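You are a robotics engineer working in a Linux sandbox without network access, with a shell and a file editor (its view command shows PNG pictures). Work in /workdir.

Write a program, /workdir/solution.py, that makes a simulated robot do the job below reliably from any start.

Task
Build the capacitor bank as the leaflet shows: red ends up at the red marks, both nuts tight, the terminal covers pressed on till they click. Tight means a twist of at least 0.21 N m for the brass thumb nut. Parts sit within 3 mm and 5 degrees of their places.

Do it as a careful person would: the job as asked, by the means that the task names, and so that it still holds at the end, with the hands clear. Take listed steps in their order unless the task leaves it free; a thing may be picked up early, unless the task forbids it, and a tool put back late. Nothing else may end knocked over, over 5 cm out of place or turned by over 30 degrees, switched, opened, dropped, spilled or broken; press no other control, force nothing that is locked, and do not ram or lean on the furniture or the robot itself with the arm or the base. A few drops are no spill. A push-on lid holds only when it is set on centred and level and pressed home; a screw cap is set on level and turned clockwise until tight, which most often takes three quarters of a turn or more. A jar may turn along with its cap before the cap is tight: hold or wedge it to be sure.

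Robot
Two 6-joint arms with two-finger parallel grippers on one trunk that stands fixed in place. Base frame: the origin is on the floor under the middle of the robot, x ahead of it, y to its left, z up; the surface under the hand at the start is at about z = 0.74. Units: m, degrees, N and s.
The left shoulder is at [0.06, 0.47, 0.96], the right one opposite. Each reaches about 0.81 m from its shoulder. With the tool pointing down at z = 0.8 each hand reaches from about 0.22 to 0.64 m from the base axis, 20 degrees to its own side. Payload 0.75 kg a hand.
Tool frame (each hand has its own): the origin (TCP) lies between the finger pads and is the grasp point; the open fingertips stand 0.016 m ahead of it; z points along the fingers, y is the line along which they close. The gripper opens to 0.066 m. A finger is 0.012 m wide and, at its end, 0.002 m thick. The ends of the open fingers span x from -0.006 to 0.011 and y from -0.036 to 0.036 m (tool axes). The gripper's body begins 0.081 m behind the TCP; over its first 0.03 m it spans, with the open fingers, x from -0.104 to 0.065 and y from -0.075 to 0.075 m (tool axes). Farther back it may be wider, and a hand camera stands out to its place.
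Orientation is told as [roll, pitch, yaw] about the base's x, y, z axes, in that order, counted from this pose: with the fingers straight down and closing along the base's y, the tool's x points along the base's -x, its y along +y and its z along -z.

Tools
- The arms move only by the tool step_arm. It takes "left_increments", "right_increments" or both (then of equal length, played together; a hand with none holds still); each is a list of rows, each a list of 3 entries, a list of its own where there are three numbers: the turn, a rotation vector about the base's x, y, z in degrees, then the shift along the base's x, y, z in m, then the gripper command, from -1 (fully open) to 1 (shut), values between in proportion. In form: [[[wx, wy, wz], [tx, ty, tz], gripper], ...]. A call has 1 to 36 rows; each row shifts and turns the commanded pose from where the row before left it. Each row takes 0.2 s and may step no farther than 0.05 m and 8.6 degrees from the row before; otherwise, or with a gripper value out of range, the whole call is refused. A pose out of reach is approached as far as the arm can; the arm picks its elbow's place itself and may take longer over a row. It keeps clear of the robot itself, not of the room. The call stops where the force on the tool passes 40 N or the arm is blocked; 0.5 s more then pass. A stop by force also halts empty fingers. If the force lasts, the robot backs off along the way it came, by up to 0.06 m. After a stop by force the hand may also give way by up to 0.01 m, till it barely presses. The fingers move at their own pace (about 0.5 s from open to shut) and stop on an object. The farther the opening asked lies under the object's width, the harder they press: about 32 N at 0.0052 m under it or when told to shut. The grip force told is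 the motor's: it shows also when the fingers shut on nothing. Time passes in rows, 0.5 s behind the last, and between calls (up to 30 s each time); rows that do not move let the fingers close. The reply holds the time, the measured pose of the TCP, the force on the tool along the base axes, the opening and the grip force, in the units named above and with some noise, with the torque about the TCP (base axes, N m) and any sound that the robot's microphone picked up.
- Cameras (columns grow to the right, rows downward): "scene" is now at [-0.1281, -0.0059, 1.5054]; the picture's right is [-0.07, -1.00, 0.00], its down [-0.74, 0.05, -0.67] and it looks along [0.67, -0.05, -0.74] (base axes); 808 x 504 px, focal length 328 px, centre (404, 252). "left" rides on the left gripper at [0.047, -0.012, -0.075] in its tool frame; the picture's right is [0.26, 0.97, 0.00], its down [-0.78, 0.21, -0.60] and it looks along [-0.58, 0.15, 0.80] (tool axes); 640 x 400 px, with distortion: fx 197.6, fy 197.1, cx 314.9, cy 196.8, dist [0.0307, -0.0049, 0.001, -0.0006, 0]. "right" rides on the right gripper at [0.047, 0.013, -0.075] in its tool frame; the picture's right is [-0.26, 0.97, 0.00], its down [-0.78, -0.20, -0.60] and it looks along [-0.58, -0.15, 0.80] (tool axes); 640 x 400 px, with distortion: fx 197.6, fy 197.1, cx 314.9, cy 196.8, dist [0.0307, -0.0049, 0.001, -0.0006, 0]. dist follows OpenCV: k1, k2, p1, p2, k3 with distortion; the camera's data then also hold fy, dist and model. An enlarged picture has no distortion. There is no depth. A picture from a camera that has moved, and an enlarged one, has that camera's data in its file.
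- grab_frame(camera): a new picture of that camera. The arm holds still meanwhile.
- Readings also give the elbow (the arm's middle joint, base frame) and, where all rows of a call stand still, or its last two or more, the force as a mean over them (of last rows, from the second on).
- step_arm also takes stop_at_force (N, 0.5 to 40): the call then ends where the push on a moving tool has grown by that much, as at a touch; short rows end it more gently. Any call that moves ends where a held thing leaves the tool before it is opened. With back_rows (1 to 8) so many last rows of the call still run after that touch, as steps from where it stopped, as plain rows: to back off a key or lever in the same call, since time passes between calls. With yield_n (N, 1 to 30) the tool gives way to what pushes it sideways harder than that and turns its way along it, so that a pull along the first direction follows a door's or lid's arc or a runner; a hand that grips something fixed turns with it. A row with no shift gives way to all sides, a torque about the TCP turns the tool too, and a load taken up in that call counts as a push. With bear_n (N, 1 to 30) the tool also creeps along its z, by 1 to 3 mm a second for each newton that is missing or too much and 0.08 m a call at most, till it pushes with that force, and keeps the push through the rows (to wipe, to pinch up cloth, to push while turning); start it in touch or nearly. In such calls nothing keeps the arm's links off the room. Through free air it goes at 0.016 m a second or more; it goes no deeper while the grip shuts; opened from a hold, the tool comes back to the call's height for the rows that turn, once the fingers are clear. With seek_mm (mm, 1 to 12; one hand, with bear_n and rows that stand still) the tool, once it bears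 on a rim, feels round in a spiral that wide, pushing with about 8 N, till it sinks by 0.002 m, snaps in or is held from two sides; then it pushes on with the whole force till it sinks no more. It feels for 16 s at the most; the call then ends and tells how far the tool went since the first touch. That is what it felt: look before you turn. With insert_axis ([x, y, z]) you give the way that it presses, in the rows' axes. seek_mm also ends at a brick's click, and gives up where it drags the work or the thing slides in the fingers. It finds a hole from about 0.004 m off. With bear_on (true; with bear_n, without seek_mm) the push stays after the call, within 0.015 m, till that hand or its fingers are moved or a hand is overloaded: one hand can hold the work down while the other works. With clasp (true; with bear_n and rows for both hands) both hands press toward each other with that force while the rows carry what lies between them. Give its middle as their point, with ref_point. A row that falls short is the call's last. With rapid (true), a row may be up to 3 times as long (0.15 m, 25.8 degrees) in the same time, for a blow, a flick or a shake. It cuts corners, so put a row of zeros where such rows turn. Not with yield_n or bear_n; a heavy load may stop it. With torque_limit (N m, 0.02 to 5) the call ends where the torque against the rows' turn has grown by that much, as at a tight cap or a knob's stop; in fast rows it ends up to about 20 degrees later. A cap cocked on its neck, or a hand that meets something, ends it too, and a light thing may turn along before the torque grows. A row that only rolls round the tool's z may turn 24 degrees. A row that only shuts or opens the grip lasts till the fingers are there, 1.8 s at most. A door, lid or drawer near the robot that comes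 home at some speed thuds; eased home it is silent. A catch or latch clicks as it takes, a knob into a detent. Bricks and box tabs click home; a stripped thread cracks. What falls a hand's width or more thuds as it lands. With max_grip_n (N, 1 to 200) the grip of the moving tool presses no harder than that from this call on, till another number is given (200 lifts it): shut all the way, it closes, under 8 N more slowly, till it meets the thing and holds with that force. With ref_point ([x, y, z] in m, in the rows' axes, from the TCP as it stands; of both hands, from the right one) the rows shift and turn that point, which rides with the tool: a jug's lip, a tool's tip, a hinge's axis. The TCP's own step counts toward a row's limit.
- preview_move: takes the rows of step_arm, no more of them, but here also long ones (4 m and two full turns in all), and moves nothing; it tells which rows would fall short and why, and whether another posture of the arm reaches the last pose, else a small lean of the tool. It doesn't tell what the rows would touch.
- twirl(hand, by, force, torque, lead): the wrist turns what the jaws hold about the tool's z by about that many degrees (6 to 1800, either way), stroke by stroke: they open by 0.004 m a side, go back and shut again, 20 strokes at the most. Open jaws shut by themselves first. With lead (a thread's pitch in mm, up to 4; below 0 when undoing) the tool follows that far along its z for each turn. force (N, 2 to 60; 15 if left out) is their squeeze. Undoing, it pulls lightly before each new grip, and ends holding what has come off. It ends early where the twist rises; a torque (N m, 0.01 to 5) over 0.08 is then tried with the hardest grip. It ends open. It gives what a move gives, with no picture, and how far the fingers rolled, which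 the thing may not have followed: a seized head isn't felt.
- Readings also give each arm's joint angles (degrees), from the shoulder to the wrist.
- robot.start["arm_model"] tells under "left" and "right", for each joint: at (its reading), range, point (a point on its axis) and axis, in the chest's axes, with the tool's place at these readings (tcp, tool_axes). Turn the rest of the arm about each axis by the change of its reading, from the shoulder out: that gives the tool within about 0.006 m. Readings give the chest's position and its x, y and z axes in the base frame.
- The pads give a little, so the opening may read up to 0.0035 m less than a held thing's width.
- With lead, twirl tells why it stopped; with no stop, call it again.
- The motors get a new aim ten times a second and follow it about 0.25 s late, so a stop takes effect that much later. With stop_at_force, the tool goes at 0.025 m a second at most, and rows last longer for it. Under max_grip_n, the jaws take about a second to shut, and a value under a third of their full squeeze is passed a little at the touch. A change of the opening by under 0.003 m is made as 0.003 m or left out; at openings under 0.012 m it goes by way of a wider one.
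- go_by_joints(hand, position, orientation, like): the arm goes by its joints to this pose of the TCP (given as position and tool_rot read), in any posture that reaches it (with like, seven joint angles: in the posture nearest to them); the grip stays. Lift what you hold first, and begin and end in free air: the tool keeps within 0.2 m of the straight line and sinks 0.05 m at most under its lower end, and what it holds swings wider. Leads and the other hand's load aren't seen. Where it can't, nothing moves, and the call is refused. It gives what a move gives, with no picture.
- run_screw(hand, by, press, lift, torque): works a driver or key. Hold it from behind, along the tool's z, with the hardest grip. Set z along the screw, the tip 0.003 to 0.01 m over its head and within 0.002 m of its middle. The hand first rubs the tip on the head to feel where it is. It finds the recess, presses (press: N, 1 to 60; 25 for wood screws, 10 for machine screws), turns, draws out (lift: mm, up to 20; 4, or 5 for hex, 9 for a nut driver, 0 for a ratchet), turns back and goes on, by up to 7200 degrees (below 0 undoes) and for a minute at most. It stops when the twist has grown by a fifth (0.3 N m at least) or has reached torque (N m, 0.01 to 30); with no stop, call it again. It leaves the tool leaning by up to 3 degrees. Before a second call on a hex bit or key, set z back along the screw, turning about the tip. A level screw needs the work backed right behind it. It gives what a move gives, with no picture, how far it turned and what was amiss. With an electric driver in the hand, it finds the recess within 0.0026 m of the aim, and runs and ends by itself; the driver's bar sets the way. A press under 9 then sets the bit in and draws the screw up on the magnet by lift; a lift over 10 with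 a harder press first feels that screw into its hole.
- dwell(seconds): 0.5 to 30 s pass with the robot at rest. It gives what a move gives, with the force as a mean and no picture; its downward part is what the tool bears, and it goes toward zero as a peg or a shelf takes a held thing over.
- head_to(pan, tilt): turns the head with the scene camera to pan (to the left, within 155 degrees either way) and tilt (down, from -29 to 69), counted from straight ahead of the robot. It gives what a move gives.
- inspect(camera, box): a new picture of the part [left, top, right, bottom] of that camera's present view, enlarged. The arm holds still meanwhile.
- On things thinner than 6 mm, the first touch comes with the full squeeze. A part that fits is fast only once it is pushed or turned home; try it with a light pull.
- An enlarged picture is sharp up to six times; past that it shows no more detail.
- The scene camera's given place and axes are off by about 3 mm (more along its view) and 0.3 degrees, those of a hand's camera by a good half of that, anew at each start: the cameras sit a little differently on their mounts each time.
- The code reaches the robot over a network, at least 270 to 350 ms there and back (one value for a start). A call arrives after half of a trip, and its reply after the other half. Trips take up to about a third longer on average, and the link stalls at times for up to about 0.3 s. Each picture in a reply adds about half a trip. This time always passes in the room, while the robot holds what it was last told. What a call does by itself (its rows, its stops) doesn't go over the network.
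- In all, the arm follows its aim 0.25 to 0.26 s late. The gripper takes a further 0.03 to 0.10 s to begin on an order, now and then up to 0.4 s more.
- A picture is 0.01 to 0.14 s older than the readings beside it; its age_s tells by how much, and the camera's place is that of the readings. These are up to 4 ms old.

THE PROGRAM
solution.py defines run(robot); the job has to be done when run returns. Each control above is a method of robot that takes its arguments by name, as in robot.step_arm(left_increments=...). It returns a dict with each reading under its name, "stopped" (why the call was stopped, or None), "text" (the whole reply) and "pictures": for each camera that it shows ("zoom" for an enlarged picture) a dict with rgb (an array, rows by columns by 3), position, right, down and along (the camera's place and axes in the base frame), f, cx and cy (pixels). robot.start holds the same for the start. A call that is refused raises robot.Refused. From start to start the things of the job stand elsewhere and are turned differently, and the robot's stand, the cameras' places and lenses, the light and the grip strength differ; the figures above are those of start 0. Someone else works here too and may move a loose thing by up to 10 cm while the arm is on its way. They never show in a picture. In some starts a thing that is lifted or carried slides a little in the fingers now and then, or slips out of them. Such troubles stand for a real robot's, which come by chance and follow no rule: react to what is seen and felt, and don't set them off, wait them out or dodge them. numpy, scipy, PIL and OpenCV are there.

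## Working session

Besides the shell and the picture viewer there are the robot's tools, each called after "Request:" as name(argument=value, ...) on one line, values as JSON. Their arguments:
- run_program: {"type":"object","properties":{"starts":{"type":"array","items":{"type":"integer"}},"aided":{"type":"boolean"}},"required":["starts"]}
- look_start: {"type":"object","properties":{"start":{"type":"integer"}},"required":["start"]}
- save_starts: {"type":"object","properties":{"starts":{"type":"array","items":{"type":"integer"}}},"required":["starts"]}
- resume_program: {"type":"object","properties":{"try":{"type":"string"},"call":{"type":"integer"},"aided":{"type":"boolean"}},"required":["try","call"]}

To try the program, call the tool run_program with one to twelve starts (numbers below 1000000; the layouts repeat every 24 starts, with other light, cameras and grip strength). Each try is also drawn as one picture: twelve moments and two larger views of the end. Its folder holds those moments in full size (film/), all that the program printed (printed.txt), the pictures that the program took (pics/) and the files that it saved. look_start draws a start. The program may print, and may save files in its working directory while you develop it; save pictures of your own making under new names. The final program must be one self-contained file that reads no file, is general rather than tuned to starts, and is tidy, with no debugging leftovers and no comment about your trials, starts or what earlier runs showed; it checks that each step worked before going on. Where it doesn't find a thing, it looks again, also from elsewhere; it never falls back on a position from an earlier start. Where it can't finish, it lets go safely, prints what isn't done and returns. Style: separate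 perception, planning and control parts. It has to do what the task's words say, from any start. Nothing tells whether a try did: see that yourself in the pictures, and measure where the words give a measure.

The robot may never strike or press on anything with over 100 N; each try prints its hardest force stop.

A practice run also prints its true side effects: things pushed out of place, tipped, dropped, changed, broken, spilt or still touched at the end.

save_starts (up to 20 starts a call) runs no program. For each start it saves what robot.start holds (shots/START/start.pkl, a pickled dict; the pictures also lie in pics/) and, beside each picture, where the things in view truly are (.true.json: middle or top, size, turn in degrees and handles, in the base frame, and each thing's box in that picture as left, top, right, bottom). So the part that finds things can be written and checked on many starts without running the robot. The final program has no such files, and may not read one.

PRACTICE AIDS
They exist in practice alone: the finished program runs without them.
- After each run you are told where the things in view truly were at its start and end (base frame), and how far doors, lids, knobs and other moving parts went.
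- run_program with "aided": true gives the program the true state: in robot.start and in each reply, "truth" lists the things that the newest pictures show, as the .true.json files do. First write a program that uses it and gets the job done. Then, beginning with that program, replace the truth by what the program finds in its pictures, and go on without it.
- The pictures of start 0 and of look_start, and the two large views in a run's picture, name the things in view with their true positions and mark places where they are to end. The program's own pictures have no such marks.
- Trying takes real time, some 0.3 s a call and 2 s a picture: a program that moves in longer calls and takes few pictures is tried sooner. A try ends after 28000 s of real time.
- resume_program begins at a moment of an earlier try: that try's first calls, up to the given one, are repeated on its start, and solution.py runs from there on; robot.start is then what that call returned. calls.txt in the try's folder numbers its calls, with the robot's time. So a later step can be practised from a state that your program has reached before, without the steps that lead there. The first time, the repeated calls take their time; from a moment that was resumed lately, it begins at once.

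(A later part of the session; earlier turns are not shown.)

View /workdir/dev/a.png

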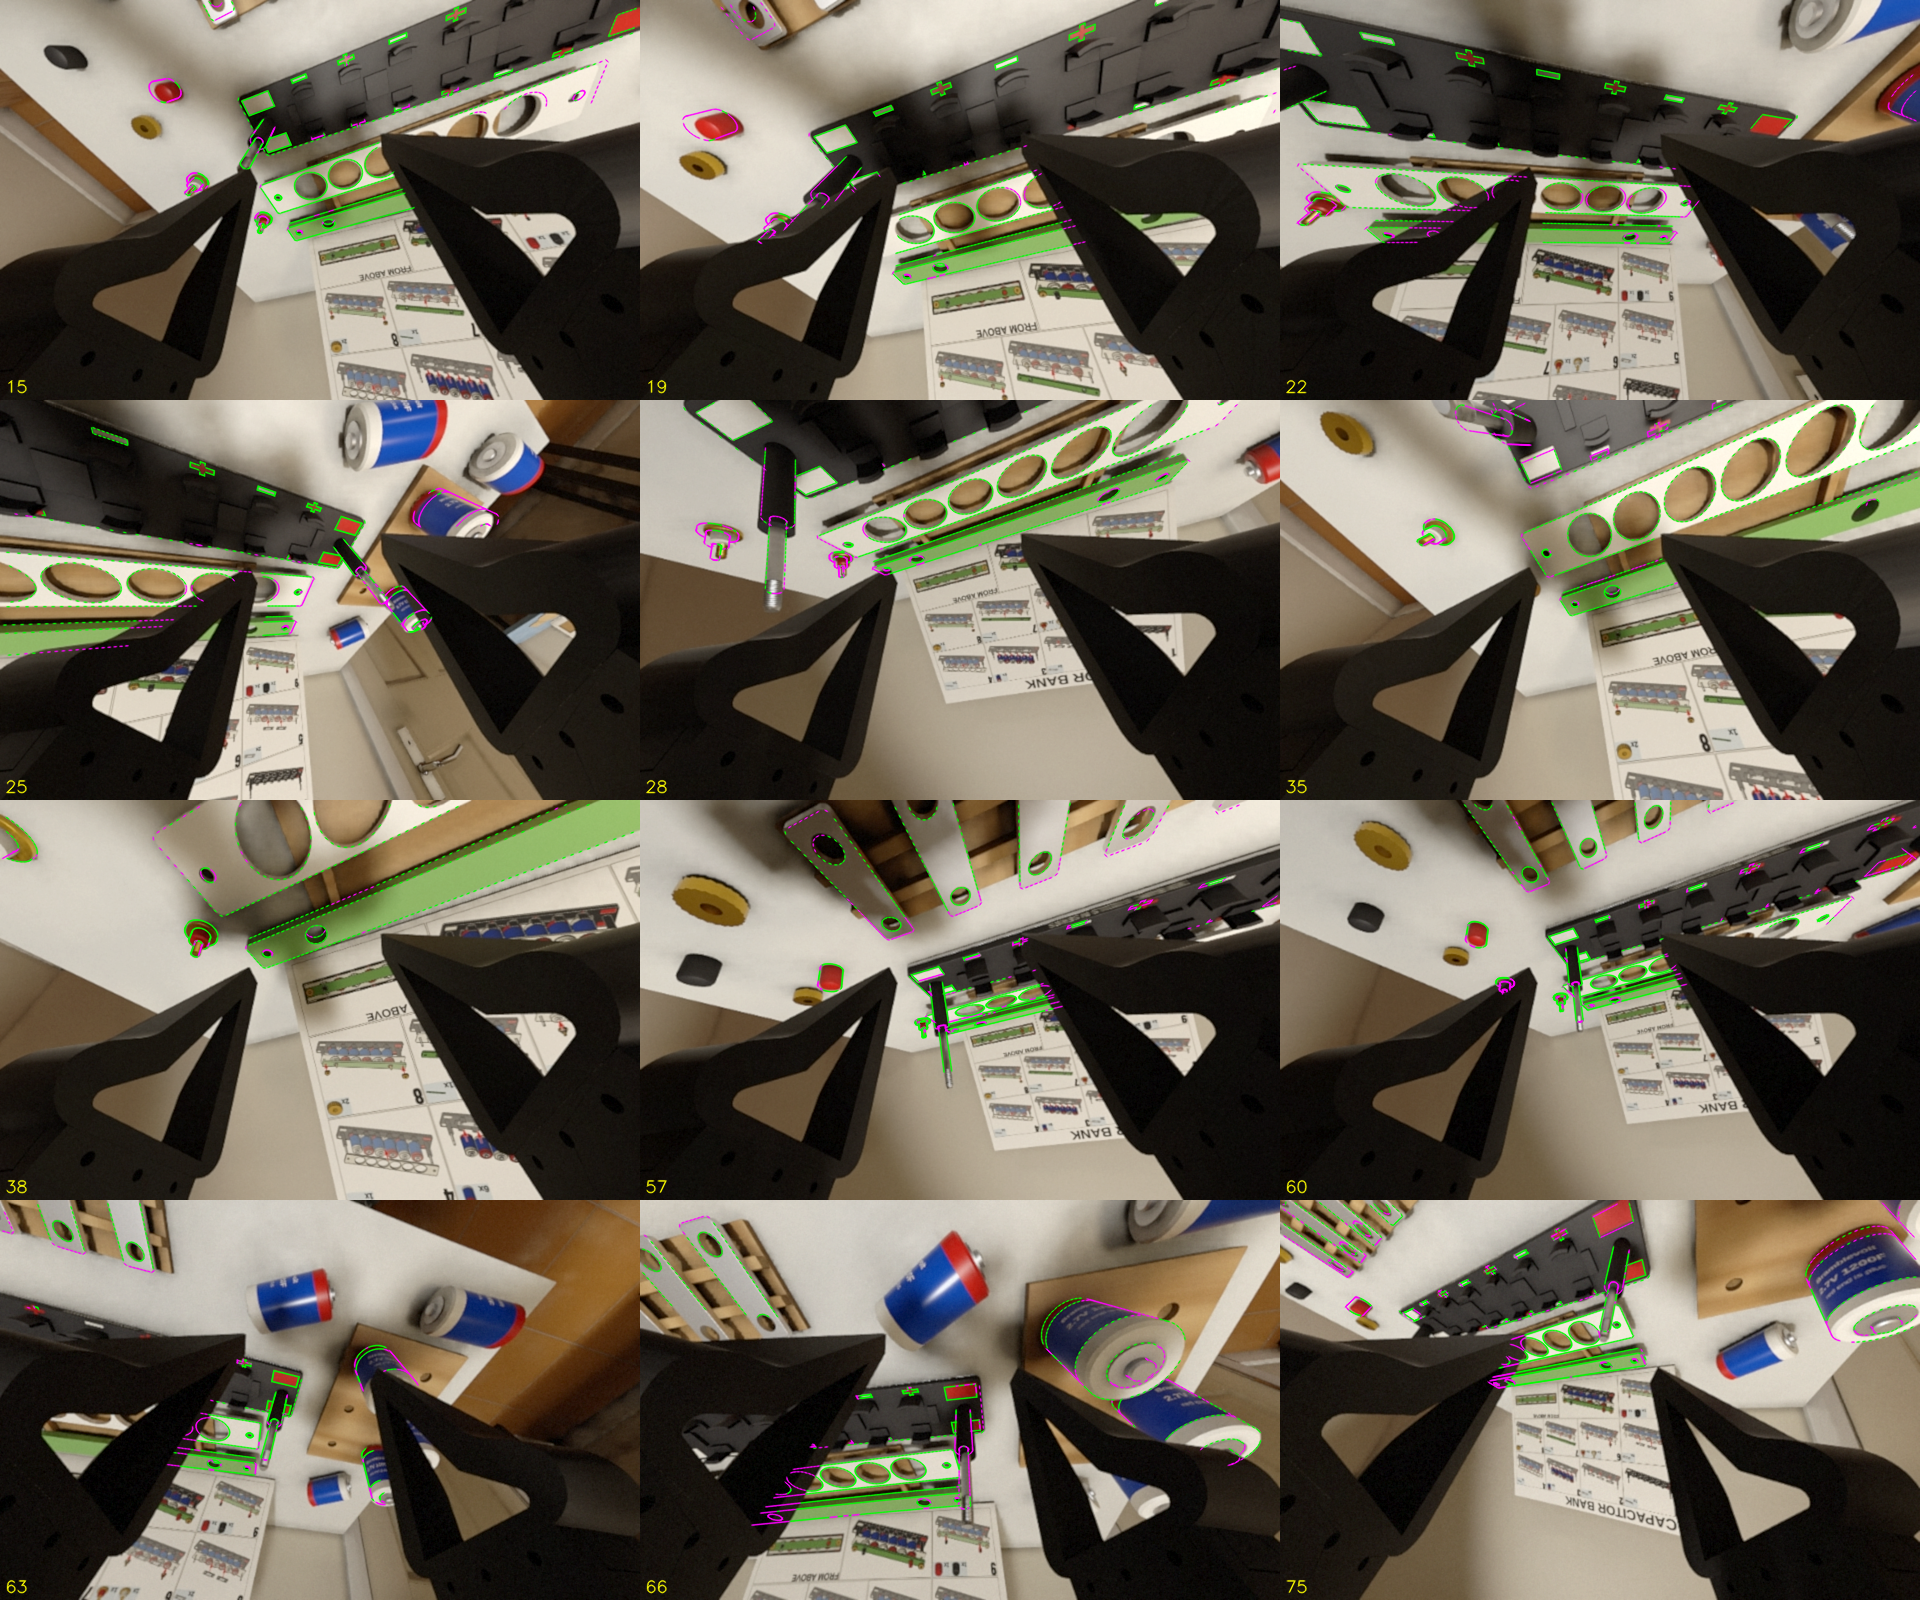

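```bash
cd /workdir; ls; ls dev dev/src runs; cat dev/src/00_head.py dev/src/10_shapes.py
```

```text
dev
pics
runs
shots
solution.py
start0
dev:
a.png
an1.py
an2.py
an3.py
cal0.py
exp1.py
exp2.py
exp3.py
fing.py
g0.png
g1.png
g2.png
g3.png
g4.png
kin.py
ov0.py
parts0.py
plot.py
sheet.py
sheet0.png
sheet10.png
simple.py
src
stats.py
tools.py
truth.txt
vis0.py

dev/src:
00_head.py
10_shapes.py
20_vision.py

runs:
002_start0
003_start0
004_start0
004_start1
005_start0
006_start0
006_start1
006_start2
"""Builds the capacitor bank of the leaflet with two arms.

The file has five parts: geometry, the shapes of the parts, perception, planning and control.
Lengths are in metres and angles in radians, except in the shape tables, which are in millimetres.
"""
import itertools

import cv2
import numpy as np
from scipy.spatial import ConvexHull
from scipy.spatial.transform import Rotation

cv2.setNumThreads(1)

# ======================================================================================
# Geometry
# ======================================================================================

MM = 1e-3
DEG = np.pi / 180
X, Y, Z = np.eye(3)


def unit(v):
    v = np.asarray(v, float)
    return v / np.maximum(np.linalg.norm(v, axis=-1, keepdims=True), 1e-12)


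def size(v):
    return float(np.linalg.norm(v))


def turn(rotvec):
    return Rotation.from_rotvec(rotvec).as_matrix()


def rotvec(R):
    return Rotation.from_matrix(R).as_rotvec()


def swing(a, b):
    """The least rotation that takes direction a to direction b."""
    axis = np.cross(a, b)
    if size(axis) < 1e-9:
        axis = np.cross(a, X if abs(unit(a)[0]) < 0.9 else Y) * 1e-9
    return turn(unit(axis) * np.arctan2(size(axis), np.dot(a, b)))


def angle(a, b):
    return float(np.arctan2(size(np.cross(a, b)), np.dot(a, b)))


def pose(p=(0, 0, 0), R=None):
    T = np.eye(4)
    T[:3, 3] = p
    if R is not None:
        T[:3, :3] = R
    return T


def inverse(T):
    return pose(-T[:3, :3].T @ T[:3, 3], T[:3, :3].T)


def carry(T, points):
    return np.asarray(points) @ T[:3, :3].T + T[:3, 3]


def shifted(T, shift):
    return pose(T[:3, 3] + shift, T[:3, :3])


def turned(T, R, pivot):
    return pose(pivot + R @ (T[:3, 3] - pivot), R @ T[:3, :3])


def nudged(T, twist):
    """T after a twist: a shift, then a rotation vector about T's origin, both in base axes."""
    return pose(T[:3, 3] + twist[:3], turn(twist[3:]) @ T[:3, :3])


def twist_between(A, B):
    return np.r_[B[:3, 3] - A[:3, 3], rotvec(B[:3, :3] @ A[:3, :3].T)]


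def slack(shift_mm, turn_deg, axes=None):
    """How far a pose may be off, as columns of twists (one standard deviation each)."""
    spread = np.r_[np.ones(3) * shift_mm * MM, np.ones(3) * turn_deg * DEG]
    basis = np.kron(np.eye(2), np.eye(3) if axes is None else axes) * spread
    return basis[:, spread > 0]


# ======================================================================================
# Shapes of the parts (millimetres)
# ======================================================================================

# The colour qualities by which an edge is told from its background.
PALE, DARK, RED, BLUE, GREEN, BRASS, STEEL = range(7)
NONE = -1


class Drum:
    """An upright solid cylinder."""

    def __init__(self, x, y, radius, low, high):
        self.centre = np.array([x, y]) * MM
        self.radius, self.low, self.high = radius * MM, low * MM, high * MM

    def blocks(self, start, ray):
        flat, run = start[:, :2] - self.centre, ray[:, :2]
        a, b = (run * run).sum(1) + 1e-15, (flat * run).sum(1)
        root = b * b - a * ((flat * flat).sum(1) - self.radius ** 2)
        half = np.sqrt(np.maximum(root, 0))
        rise = np.where(np.abs(ray[:, 2]) < 1e-9, 1e-9, ray[:, 2])
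        ends = (np.array([[self.low], [self.high]]) - start[:, 2]) / rise
        enter = np.maximum(np.maximum((-b - half) / a, ends.min(0)), 0)
        leave = np.minimum(np.minimum((-b + half) / a, ends.max(0)), 1)
        return (root > 0) & (enter < leave)

    def distance(self, points):
        side = np.linalg.norm(points[..., :2] - self.centre, axis=-1) - self.radius
        end = np.maximum(self.low - points[..., 2], points[..., 2] - self.high)
        return np.hypot(np.maximum(side, 0), np.maximum(end, 0)) + np.minimum(np.maximum(side, end), 0)


class Hull:
    """A convex solid, which may have upright round holes (x, y, radius)."""

    def __init__(self, corners, holes=(), margin=0.0):
        self.corners = np.array(corners, float) * MM
        self.planes = np.unique(ConvexHull(self.corners).equations.round(7), axis=0)
        self.planes[:, 3] -= margin * MM
        self.holes = np.array(holes, float).reshape(-1, 3) * MM

    def blocks(self, start, ray):
        height = start @ self.planes[:, :3].T + self.planes[:, 3]
        rate = ray @ self.planes[:, :3].T
        at = -height / np.where(np.abs(rate) < 1e-12, 1e-12, rate)
        enter = np.where(rate <= -1e-12, at, 0).max(1).clip(0)
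        leave = np.where(rate > -1e-12, at, 1).min(1).clip(None, 1)
        hit = enter < leave
        for x, y, radius in self.holes:
            ends = [start[:, :2] + t[:, None] * ray[:, :2] - (x, y) for t in (enter, leave)]
            hit &= np.linalg.norm(ends, axis=2).max(0) > radius
        return hit

    def distance(self, points):
        return (points @ self.planes[:, :3].T + self.planes[:, 3]).max(-1)


def box(xs, ys, zs, holes=(), margin=0.0):
    return Hull(list(itertools.product(xs, ys, zs)), holes, margin)


def rectangle(x, y, half_x, half_y, corner=0.0, step=3.0):
    """Samples of an outline: places, outward normals and lengths."""
    rows = []
    for normal in np.array([[1.0, 0], [0, 1], [-1, 0], [0, -1]]):
        along = np.array([-normal[1], normal[0]])
        out, half = (half_x, half_y - corner) if normal[0] else (half_y, half_x - corner)
        count = max(1, round(2 * half / step))
        for s in (np.arange(count) + 0.5) / count * 2 - 1:
            rows.append([*((x, y) + normal * out + along * s * half), *normal, 2 * half / count])
        if corner:
            slant = unit(normal + along)
            rows.append([*((x, y) + normal * (out - corner) + along * half + slant * corner), *slant, corner])
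    return np.array(rows)


def circle(x, y, radius, step=3.0, hole=False):
    count = max(16, round(2 * np.pi * radius / step))
    around = np.arange(count) * 2 * np.pi / count
    radial = np.c_[np.cos(around), np.sin(around)]
    return np.c_[(x, y) + radius * radial, -radial if hole else radial, np.full(count, 2 * np.pi * radius / count)]


class Shape:
    """The edges, round flanks and solids of a part, in its own frame."""

    def __init__(self):
        self.edges = np.zeros((0, 22))
        self.flanks = []
        self.solids = []

    def add_edge(self, outline, z, first, second, crease=NONE):
        """An edge between two faces, each given as (normal, way into the face, tint).

        The directions are (outward, upward) pairs. Where both faces show, the first has more of the crease's tint.
        """
        count = len(outline)
        out = np.c_[outline[:, 2:4], np.zeros(count)]
        directions = [d[0] * out + d[1] * Z for face in (first, second) for d in face[:2]]
        rows = np.c_[outline[:, :2] * MM, np.full(count, z * MM), np.cross(Z, out), np.hstack(directions),
                     np.tile([first[2], second[2], crease], (count, 1)), outline[:, 4] * MM]
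        self.edges = np.vstack([self.edges, rows])

    def add_paint(self, outline, z, tint):
        self.add_edge(outline, z, ((0, 1), (-1, 0), tint), ((0, 1), (1, 0), NONE), tint)

    def add_plate(self, half_x, half_y, corner, low, high, tint, holes=(), step=3.0, crease=PALE, foot=None):
        foot = tint if foot is None else foot
        for outline in [rectangle(0, 0, half_x, half_y, corner, step)] + [circle(*h, step, True) for h in holes]:
            self.add_edge(outline, high, ((0, 1), (-1, 0), tint), ((1, 0), (0, -1), foot), crease)
            self.add_edge(outline, low, ((0, -1), (-1, 0), tint), ((1, 0), (0, 1), foot))
        self.solids.append(box((-half_x, half_x), (-half_y, half_y), (low, high), holes))
        return self

    def add_lathe(self, profile, y=0.0, step=3.0):
        """A round body. The profile runs upward as (radius, z, tint of the face that begins there)."""
        faces = []
        for (r0, z0, tint), (r1, z1, _) in zip(profile, profile[1:]):
            run = unit([r1 - r0, z1 - z0])
            faces.append(((run[1], -run[0]), run, tint))
            if z1 > z0:
                self.solids.append(Drum(0, y, min(r0, r1), z0, z1))
            if r0 == r1 and z1 - z0 > 2.5 and tint != NONE:
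                self.flanks.append((y * MM, r0 * MM, z0 * MM, z1 * MM, tint, step * MM))
        for (radius, z, _), below, above in zip(profile[1:], faces, faces[1:]):
            pair = sorted([(below[0], -below[1], below[2]), above], key=lambda face: TELLING.index(face[2]))
            crease = pair[0][2] if pair[0][2] != pair[1][2] else NONE
            self.add_edge(circle(0, y, radius, step), z, *pair, crease)
        return self

    def outline(self, eye):
        """The edges that face a camera at eye: places, tangents, ways into the part, tints and lengths."""
        e = self.edges
        sight = unit(eye - e[:, :3])
        first, second = (e[:, 6:9] * sight).sum(1), (e[:, 12:15] * sight).sum(1)
        tint = np.where(first > 0, np.where(second > 0, e[:, 20], e[:, 18]), np.where(second > 0, e[:, 19], NONE))
        inward = np.where((first > 0)[:, None], e[:, 9:12], e[:, 15:18])
        lift = unit(e[:, 6:9] + e[:, 12:15])
        rows = [np.c_[e[:, :6], inward, lift, tint, e[:, 21]][(tint != NONE) & (np.maximum(first, second) > 0.12)]]
        for y, radius, low, high, tint, step in self.flanks:
            away = eye[:2] - (0, y)
            if size(away) > radius * 1.05:
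                count = max(2, round((high - low) / step))
                for side in (-1, 1):
                    around = np.arctan2(away[1], away[0]) + side * np.arccos(radius / size(away))
                    out = np.array([np.cos(around), np.sin(around), 0])
                    row = np.tile(np.r_[radius * out + y * Y, Z, -out, out, tint, (high - low) / count], (count, 1))
                    row[:, 2] = low + (np.arange(count) + 0.5) / count * (high - low)
                    rows.append(row)
        return np.vstack(rows)


TELLING = [BLUE, RED, GREEN, BRASS, DARK, STEEL, PALE, NONE]   # of two tints that meet, the earlier tells more
```

```bash
cd /workdir; cat dev/src/20_vision.py dev/parts0.py
```

```text
# ======================================================================================
# Perception: fitting shapes to pictures
# ======================================================================================

class Body:
    """A thing with a shape and a believed pose in the base frame."""

    def __init__(self, shape, T, kind=""):
        self.shape, self.T, self.kind = shape, T, kind

    @property
    def p(self):
        return self.T[:3, 3]

    @property
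    def axis(self):
        return self.T[:3, 2]


def tints(rgb):
    """The colour qualities of white-balanced pixels (0 to 1), in the order of their numbers."""
    r, g, b = rgb[..., 0], rgb[..., 1], rgb[..., 2]
    warm = np.minimum(r, g)
    low, high = np.minimum(warm, b), np.maximum(np.maximum(r, g), b)
    scale = 1 / (high + 0.06)
    light = 0.45 * np.log(high + 0.04)
    return np.stack([0.45 * np.log(low + 0.04), -light,
                     np.maximum((r - np.maximum(g, b)) * scale - 0.15, 0),
                     np.maximum((b - np.maximum(r, g)) * scale, 0),
                     np.maximum((g - np.maximum(r, b)) * scale, 0) * 2,
                     np.maximum((warm - b - 2 * np.maximum(g - r, 0)) * scale, 0) * 1.2,
                     light], -1)


class View:
    """A picture. Its camera sits at mount in the frame T, which is the hand for a hand's camera."""

    def __init__(self, picture, T, mount, white=(1, 1, 1)):
        self.rgb = picture["rgb"].astype(np.float32) / (255 * np.array(white, np.float32))
        self.focal = np.array([picture["f"], picture.get("fy", picture["f"])])
        self.centre = np.array([picture["cx"], picture["cy"]]) - 0.5
        self.bend = picture.get("dist")
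        self.T, self.mount = T, mount
        self.screens = []   # bodies that only hide others

    @property
    def camera(self):
        return self.T @ self.mount

    def project(self, points):
        """Pixels of points; those behind or far beside the camera come out far off the picture."""
        local = carry(inverse(self.camera), points)
        flat = local[..., :2] / np.maximum(local[..., 2:], 1e-4)
        if self.bend is not None:
            k1, k2, p1, p2, _ = self.bend
            a, b = flat[..., 0], flat[..., 1]
            square = np.minimum(a * a + b * b, 5.0)
            flat = flat * (1 + k1 * square + k2 * square ** 2)[..., None] + np.stack(
                [2 * p1 * a * b + p2 * (square + 2 * a * a), p1 * (square + 2 * b * b) + 2 * p2 * a * b], -1
            ) * (square < 5.0)[..., None]
        return np.where(local[..., 2:] > 1e-3, flat * self.focal + self.centre, -1e4)

    def rays(self, pixels):
        flat = (np.array(pixels, float) - self.centre) / self.focal
        if self.bend is not None:
            flat = cv2.undistortPoints(flat.reshape(-1, 1, 2), np.eye(3), np.array(self.bend)).reshape(flat.shape)
        return unit(np.concatenate([flat, np.ones_like(flat[..., :1])], -1) @ self.camera[:3, :3].T)

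    def on_level(self, pixels, z):
        rays, eye = self.rays(pixels), self.camera[:3, 3]
        return eye + rays * (z - eye[2]) / rays[..., 2:]

    def inside(self, pixels, border=3):
        return ((pixels > border) & (pixels < np.array(self.rgb.shape[1::-1]) - 1 - border)).all(-1)

    def sample(self, pixels):
        pixels = pixels.astype(np.float32)
        return cv2.remap(self.rgb, pixels[..., 0], pixels[..., 1], cv2.INTER_LINEAR, borderMode=cv2.BORDER_REPLICATE)

    def hidden(self, points, bodies):
        covered = np.zeros(len(points), bool)
        for body in list(bodies) + self.screens:
            back = inverse(body.T)
            open_ones = np.flatnonzero(~covered)
            start = carry(back, points[open_ones])
            ray = carry(back, self.camera[:3, 3]) - start
            for solid in body.shape.solids:
                covered[open_ones[solid.blocks(start, ray)]] = True
        return covered


class Trace:
    """The edges of some bodies that should show in a view."""

    def __init__(self, view, bodies, others=()):
        self.view, self.bodies = view, bodies
        eye = view.camera[:3, 3]
        rows = [body.shape.outline(carry(inverse(body.T), eye)) for body in bodies]
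        self.owner = np.repeat(np.arange(len(bodies)), [len(r) for r in rows])
        self.rows = np.vstack(rows)
        self.update()
        self.keep(view.inside(self.pixels) & (self.weight > 0.02))
        lifted = self.points + 0.5 * MM * (self.world[:, 3] + unit(eye - self.points))
        self.keep(~view.hidden(lifted, list(bodies) + [b for b in others if b not in bodies]))

    def keep(self, chosen):
        self.rows, self.owner = self.rows[chosen], self.owner[chosen]
        self.update()

    def update(self):
        """Projects the edges anew from the present poses."""
        poses = np.array([body.T for body in self.bodies])[self.owner]
        self.world = np.einsum("nij,nkj->nki", poses[:, :3, :3], self.rows[:, :12].reshape(-1, 4, 3))
        self.points = self.world[:, 0] + poses[:, :3, 3]
        self.tint = self.rows[:, 12].astype(int)
        self.pixels = self.view.project(self.points)
        along, inward = (self.view.project(self.points + 1e-4 * self.world[:, k]) - self.pixels for k in (1, 2))
        self.normal = unit(along[:, ::-1] * (1, -1))
        self.normal *= np.where((self.normal * inward).sum(1) < 0, -1, 1)[:, None]
        self.weight = np.minimum(np.linalg.norm(along, axis=1) / 1e-4 * self.rows[:, 13] / 5, 1.5)

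    def motion(self, thing):
        """How the pixels move with a twist of a body or of the view (rows by 2 by 6)."""
        camera = self.view.camera
        local = carry(inverse(camera), self.points)
        per_shift = (camera[:3, :2].T[None] - (local[:, :2] / local[:, 2:])[:, :, None] * camera[:3, 2]) \
            * (self.view.focal[0] / local[:, 2])[:, None, None]
        rates = np.concatenate([per_shift, np.cross((self.points - thing.T[:3, 3])[:, None], per_shift)], 2)
        if thing is self.view:
            return -rates
        return rates * np.array([body is thing for body in self.bodies])[self.owner][:, None, None]

    def match(self, reach):
        """Looks for each edge along its normal. Gives the offsets in pixels and how sure each is (0 to 1)."""
        if not len(self.rows):
            return np.zeros(0), np.zeros(0)
        stride = 0.5 if reach < 5 else 1.0
        pad, near = int(2 / stride), int(1 / stride)
        steps = np.arange(-round(reach / stride) - pad, round(reach / stride) + pad + 1) * stride
        line = self.pixels[:, None] + steps[:, None] * self.normal[:, None]
        aside = 1.1 * (self.normal[:, ::-1] * (1, -1))[:, None]
        colours = sum(self.view.sample(line + k * aside) for k in (-1, 0, 1)) / 3
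        quality = np.take_along_axis(tints(colours), self.tint[:, None, None], 2)[..., 0]
        count, span = len(steps) - 2 * pad, int(np.ceil(1.5 / stride))

        def change(values, offset, width):
            return values[:, pad + offset + width:][:, :count] - values[:, pad + offset - width:][:, :count]

        rise = change(quality, 0, span)
        rise = np.where((self.tint == STEEL)[:, None], np.abs(rise), rise)
        before, here, after = (np.linalg.norm(change(colours, k, near), axis=2) for k in (-1, 0, 1))
        sure = np.clip((rise - 0.02) / 0.13, 0, 1) * ((here >= before) & (here >= after) & (here > 0.025))
        offsets = steps[pad:-pad]
        best = np.argmax(sure * (1 + np.clip(rise, 0, 0.6)) * np.exp(-(offsets / reach) ** 2), 1)
        before, here, after, sure = (a[np.arange(len(best)), best] for a in (before, here, after, sure))
        fine = 0.5 * (before - after) / np.minimum(before - 2 * here + after, -1e-6)
        return offsets[best] + stride * np.clip(fine, -0.5, 0.5), sure

    def support(self, body=None, tolerance=1.2):
        """The share of the edges that the picture bears out, and how much edge is in sight."""
        offsets, sure = self.match(2.5)
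        weight = self.weight * np.array([body in (None, b) for b in self.bodies])[self.owner]
        seen = (np.abs(offsets) < tolerance) * np.minimum(2 * sure, 1)
        return float(weight @ seen / max(weight.sum(), 1e-6)), float(weight.sum())


def refine(views, bodies, free, others=(), reaches=(6, 3, 2), priors=None):
    """Moves the free things ({view or body: slack}) till the bodies' edges lie on those in the pictures.

    The slack counts from the pose in priors, or else from the present one. Gives the traces and, for each free
    thing, the covariance of its twist.
    """
    origin = {thing: (priors or {}).get(thing, thing.T) for thing in free}
    ends = np.cumsum([0] + [basis.shape[1] for basis in free.values()])
    part = {thing: slice(a, b) for thing, a, b in zip(free, ends, ends[1:])}
    x = np.concatenate([np.linalg.lstsq(basis, twist_between(origin[thing], thing.T), rcond=None)[0]
                        for thing, basis in free.items()])
    for number, reach in enumerate(reaches):
        if number in (0, len(reaches) - 1):
            traces = [Trace(view, bodies, others) for view in views]
        for _ in range(2):
            rates, offsets, weights = [], [], []
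            for trace in traces:
                offset, sure = trace.match(reach)
                rates.append(np.hstack([np.einsum("ni,nij->nj", trace.normal, trace.motion(thing)) @ basis
                                        for thing, basis in free.items()]))
                offsets.append(offset)
                weights.append(sure * trace.weight / 0.45 ** 2)
            rates, offsets, weights = np.vstack(rates), np.concatenate(offsets), np.concatenate(weights)
            step = np.zeros(len(x))
            for width in np.array([0.6, 0.4, 0.25, 0.25]) * reach:
                robust = weights / (1 + ((offsets - rates @ step) / width) ** 2) ** 2
                firmness = rates.T @ (rates * robust[:, None]) + np.eye(len(x))
                step = np.linalg.solve(firmness, rates.T @ (robust * offsets) - x)
            x = x + step
            for thing, basis in free.items():
                thing.T = nudged(origin[thing], basis @ x[part[thing]])
            for trace in traces:
                trace.update()
    spread = np.linalg.inv(firmness)
    return traces, {thing: basis @ spread[part[thing], part[thing]] @ basis.T for thing, basis in free.items()}


def edge_distances(view, window, keys, shrink):
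    """For each key (tint * 8 + direction): the distance from each pixel of the window to such an edge."""
    (left, top), (right, bottom) = window
    patch = cv2.resize(view.rgb[top:bottom, left:right], None, fx=1 / shrink, fy=1 / shrink,
                       interpolation=cv2.INTER_AREA)
    qualities = tints(cv2.GaussianBlur(patch, (0, 0), 0.8))
    maps = np.zeros((len(keys),) + patch.shape[:2], np.float32)
    for tint in set(keys // 8):
        dx, dy = (cv2.Sobel(qualities[..., tint] * 1000, cv2.CV_32F, a, 1 - a) for a in (1, 0))
        rows, columns = np.nonzero(cv2.Canny(dx.astype(np.int16), dy.astype(np.int16), 200, 330, L2gradient=True))
        heading = np.arctan2(dy[rows, columns], dx[rows, columns])
        for index in np.flatnonzero(keys // 8 == tint):
            agree = np.cos(heading - keys[index] % 8 * np.pi / 4)
            chosen = (np.abs(agree) if tint == STEEL else agree) > 0.78
            clear = np.ones(patch.shape[:2], np.uint8)
            clear[rows[chosen], columns[chosen]] = 0
            maps[index] = np.minimum(cv2.distanceTransform(clear, cv2.DIST_L2, 3), 100) * shrink
    return maps


def search(view, bodies, thing, basis, others=(), count=1200):
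    """Moves one thing (the view or a body), within its slack, to where the edges fit best."""
    trace = Trace(view, bodies, others)
    if len(trace.rows) < 8:
        return
    dice = np.random.default_rng(0)
    if len(trace.rows) > 220:
        trace.keep(dice.choice(len(trace.rows), 220, replace=False, p=trace.weight / trace.weight.sum()))
        trace.weight = np.ones(220)
    rates = trace.motion(thing) @ basis
    metric = np.einsum("nij,nik->jk", rates, rates) / len(rates)
    spread = np.sqrt(np.trace(metric))
    if spread < 1.5:
        return
    limit = np.array(view.rgb.shape[1::-1])
    window = np.clip([trace.pixels.min(0) - 3 * spread - 8, trace.pixels.max(0) + 3 * spread + 8], 0, limit).astype(int)
    direction = np.round(np.arctan2(trace.normal[:, 1], trace.normal[:, 0]) / (np.pi / 4)).astype(int) % 8
    keys, layer = np.unique(trace.tint * 8 + direction, return_inverse=True)
    shrink = 2 if np.prod(window[1] - window[0]) > 90000 else 1
    maps = edge_distances(view, window, keys, shrink)
    weight = trace.weight / trace.weight.sum()
    flat_rates = rates.reshape(-1, basis.shape[1]).T.astype(np.float32) / shrink
    base = ((trace.pixels - window[0] + 0.5) / shrink).astype(np.float32)

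    def cost(tries, cap):
        at = (base + (tries.astype(np.float32) @ flat_rates).reshape(len(tries), -1, 2)).astype(np.int32)
        far = maps[layer, at[..., 1].clip(0, maps.shape[1] - 1), at[..., 0].clip(0, maps.shape[2] - 1)]
        return np.minimum(far / cap, 1) @ weight + 0.004 * (tries ** 2).sum(1)

    tries = dice.normal(size=(count, basis.shape[1])) * dice.uniform(0.3, 1.6, (count, 1))
    for cap in np.geomspace(max(0.7 * spread, 3.0), 2.5, 7):
        best = tries[np.argsort(cost(tries, cap))[:24]]
        stride = np.linalg.cholesky(np.linalg.inv(np.eye(len(metric)) * 4 + metric / (0.25 * cap) ** 2))
        steps = dice.normal(size=(count // 2, len(metric))) * dice.uniform(0.3, 1.5, (count // 2, 1))
        tries = np.vstack([best, best[dice.integers(24, size=count // 2)] + steps @ stride.T])
    thing.T = nudged(thing.T, basis @ tries[np.argmin(cost(tries, 2.5))])


def locate(view, bodies, thing, basis, others=(), also=None):
    """Searches for the pose of one thing and refines it, along with the things in also ({thing: slack})."""
    priors = {thing: thing.T}
    search(view, bodies, thing, basis, others)
    (trace,), spreads = refine([view], bodies, {thing: basis, **(also or {})}, others, priors=priors)
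    return trace, spreads[thing]


D=dict(hx=37.5,hy=204,hb=-8,mx=33,ml=8.2,mw=1.65,px=24.8,py=183.5,pa=8.3,pb=16.5,post=183,sr=8,sz=57,pr=4,pz=107,
  cr=23,cb=25,cl=37,cc=1.5,br=12.5,bz=38.5,tr=5.5,tz=44.5,
  lx=12,ly=39,lh=6.5,lt=2.5,lp=26,sx=29,sy=198,sh=23.5,sp=4.65,st=3,bx=17,bh=10.3,bt=5,
  fr=14,fz=4,kr=8,kz=17,nr=3,nz=33,vr=10,vz=22,vc=1.5,ur=14,uz=11,uh=4)
def shapes(D):
    class d: pass
    d.__dict__; [setattr(d,k,v) for k,v in D.items()]
    S={}
    h=Shape().add_plate(d.hx,d.hy,5,d.hb,0,DARK,step=8,crease=NONE,foot=NONE)
    for sx in (-1,1):
        for sy in (-1,1): h.add_paint(rectangle(sx*d.px,sy*d.py,d.pa,d.pb),0,RED if sy>0 else PALE)
        for k in range(6):
            y=130-52*k; o=rectangle(sx*d.mx,y,d.mw,d.ml,step=2)
            if k%2==0:
                o=o[np.abs(o[:,1]-y)>2.5]; h.add_paint(o,0,RED)
                o=rectangle(sx*d.mx,y,4.5,d.mw,step=1.5); h.add_paint(o[np.abs(o[:,0]-sx*d.mx)>2.5],0,RED)
            else: h.add_paint(o,0,PALE)
            h.solids.append(box((sx*21,sx*28),(y-11,y+11),(0,15)))
        h.add_lathe([(d.sr,0,DARK),(d.sr,d.sz,DARK),(d.pr,d.sz,STEEL),(d.pr,d.pz-1,STEEL),(d.pr-1,d.pz,STEEL),(0,d.pz,NONE)],y=sx*d.post)
    S['holder']=h
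    def end(t): return [(d.cr,d.cl-d.cc,t),(d.cr-d.cc,d.cl,t),(d.br,d.cl,STEEL),(d.br,d.bz,STEEL),(d.tr,d.bz,STEEL),(d.tr,d.tz-1,STEEL),(d.tr-1,d.tz,STEEL),(0,d.tz,NONE)]
    up=[(d.cr,d.cb,RED)]+end(RED); w=[(d.cr,d.cb,PALE)]+end(PALE)
    low=[(r,-z,t) for (r,z,_),t in zip(w[::-1],[x[2] for x in w[-2::-1]]+[BLUE])]
    S['cell']=Shape().add_lathe(low+up)
    S['link']=Shape().add_plate(d.lx,d.ly,3,-d.lt,d.lt,PALE,[(0,s*d.lp,d.lh) for s in(-1,1)],foot=NONE)
    S['spacer']=Shape().add_plate(d.sx,d.sy,4,-d.st,d.st,PALE,[(0,130-52*k,d.sh) for k in range(6)]+[(0,s*d.post,d.sp) for s in(-1,1)],step=5,foot=NONE)
    S['bar']=Shape().add_plate(d.bx,d.sy,4,-d.bt,d.bt,GREEN,[(0,s*130,d.bh) for s in(-1,1)]+[(0,s*d.post,d.sp) for s in(-1,1)],step=5)
    for n,t in (('red terminal',RED),('white terminal',PALE)):
        S[n]=Shape().add_lathe([(0,0,BRASS),(d.fr,0,BRASS),(d.fr,d.fz,BRASS),(d.kr,d.fz,t),(d.kr,d.kz-1,t),(d.kr-1,d.kz,t),(d.nr,d.kz,BRASS),(d.nr,d.nz-0.8,BRASS),(d.nr-0.8,d.nz,BRASS),(0,d.nz,NONE)],step=2)
    for n,t in (('red cover',RED),('black cover',DARK)):
        S[n]=Shape().add_lathe([(0,0,t),(d.vr,0,t),(d.vr,d.vz-d.vc,t),(d.vr-d.vc,d.vz,t),(0,d.vz,NONE)],step=2)
    S['nut']=Shape().add_lathe([(0,0,BRASS),(d.ur,0,BRASS),(d.ur,d.uz,BRASS),(d.uh,d.uz,STEEL),(0,d.uz,NONE)],step=2)
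    return S
def finger_bodies(T,w):
    out=[]
    for sg in(-1,1):
        P=[[(6,1.5,20),(-5,1.5,20),(6,4,20),(-5,4,20),(18,8,-36),(21,19.5,-38),(-33,11,-54),(-33,26,-54),(20,9,-59),(20,26,-59)],
           [(x,y,z) for x,z in[(17,-36),(23.5,-43),(25,-51),(22.5,-57),(0,-57)] for y in(9,26)],
           [(x,y,z) for x in(-23,20) for y in(9,26) for z in(-57,-90)]]
        s=Shape(); s.solids=[Hull(np.array(p)*[1,sg,1],margin=1.0) for p in P]
        out.append(Body(s,T@pose([0,sg*w/2,0])))
    return out
```

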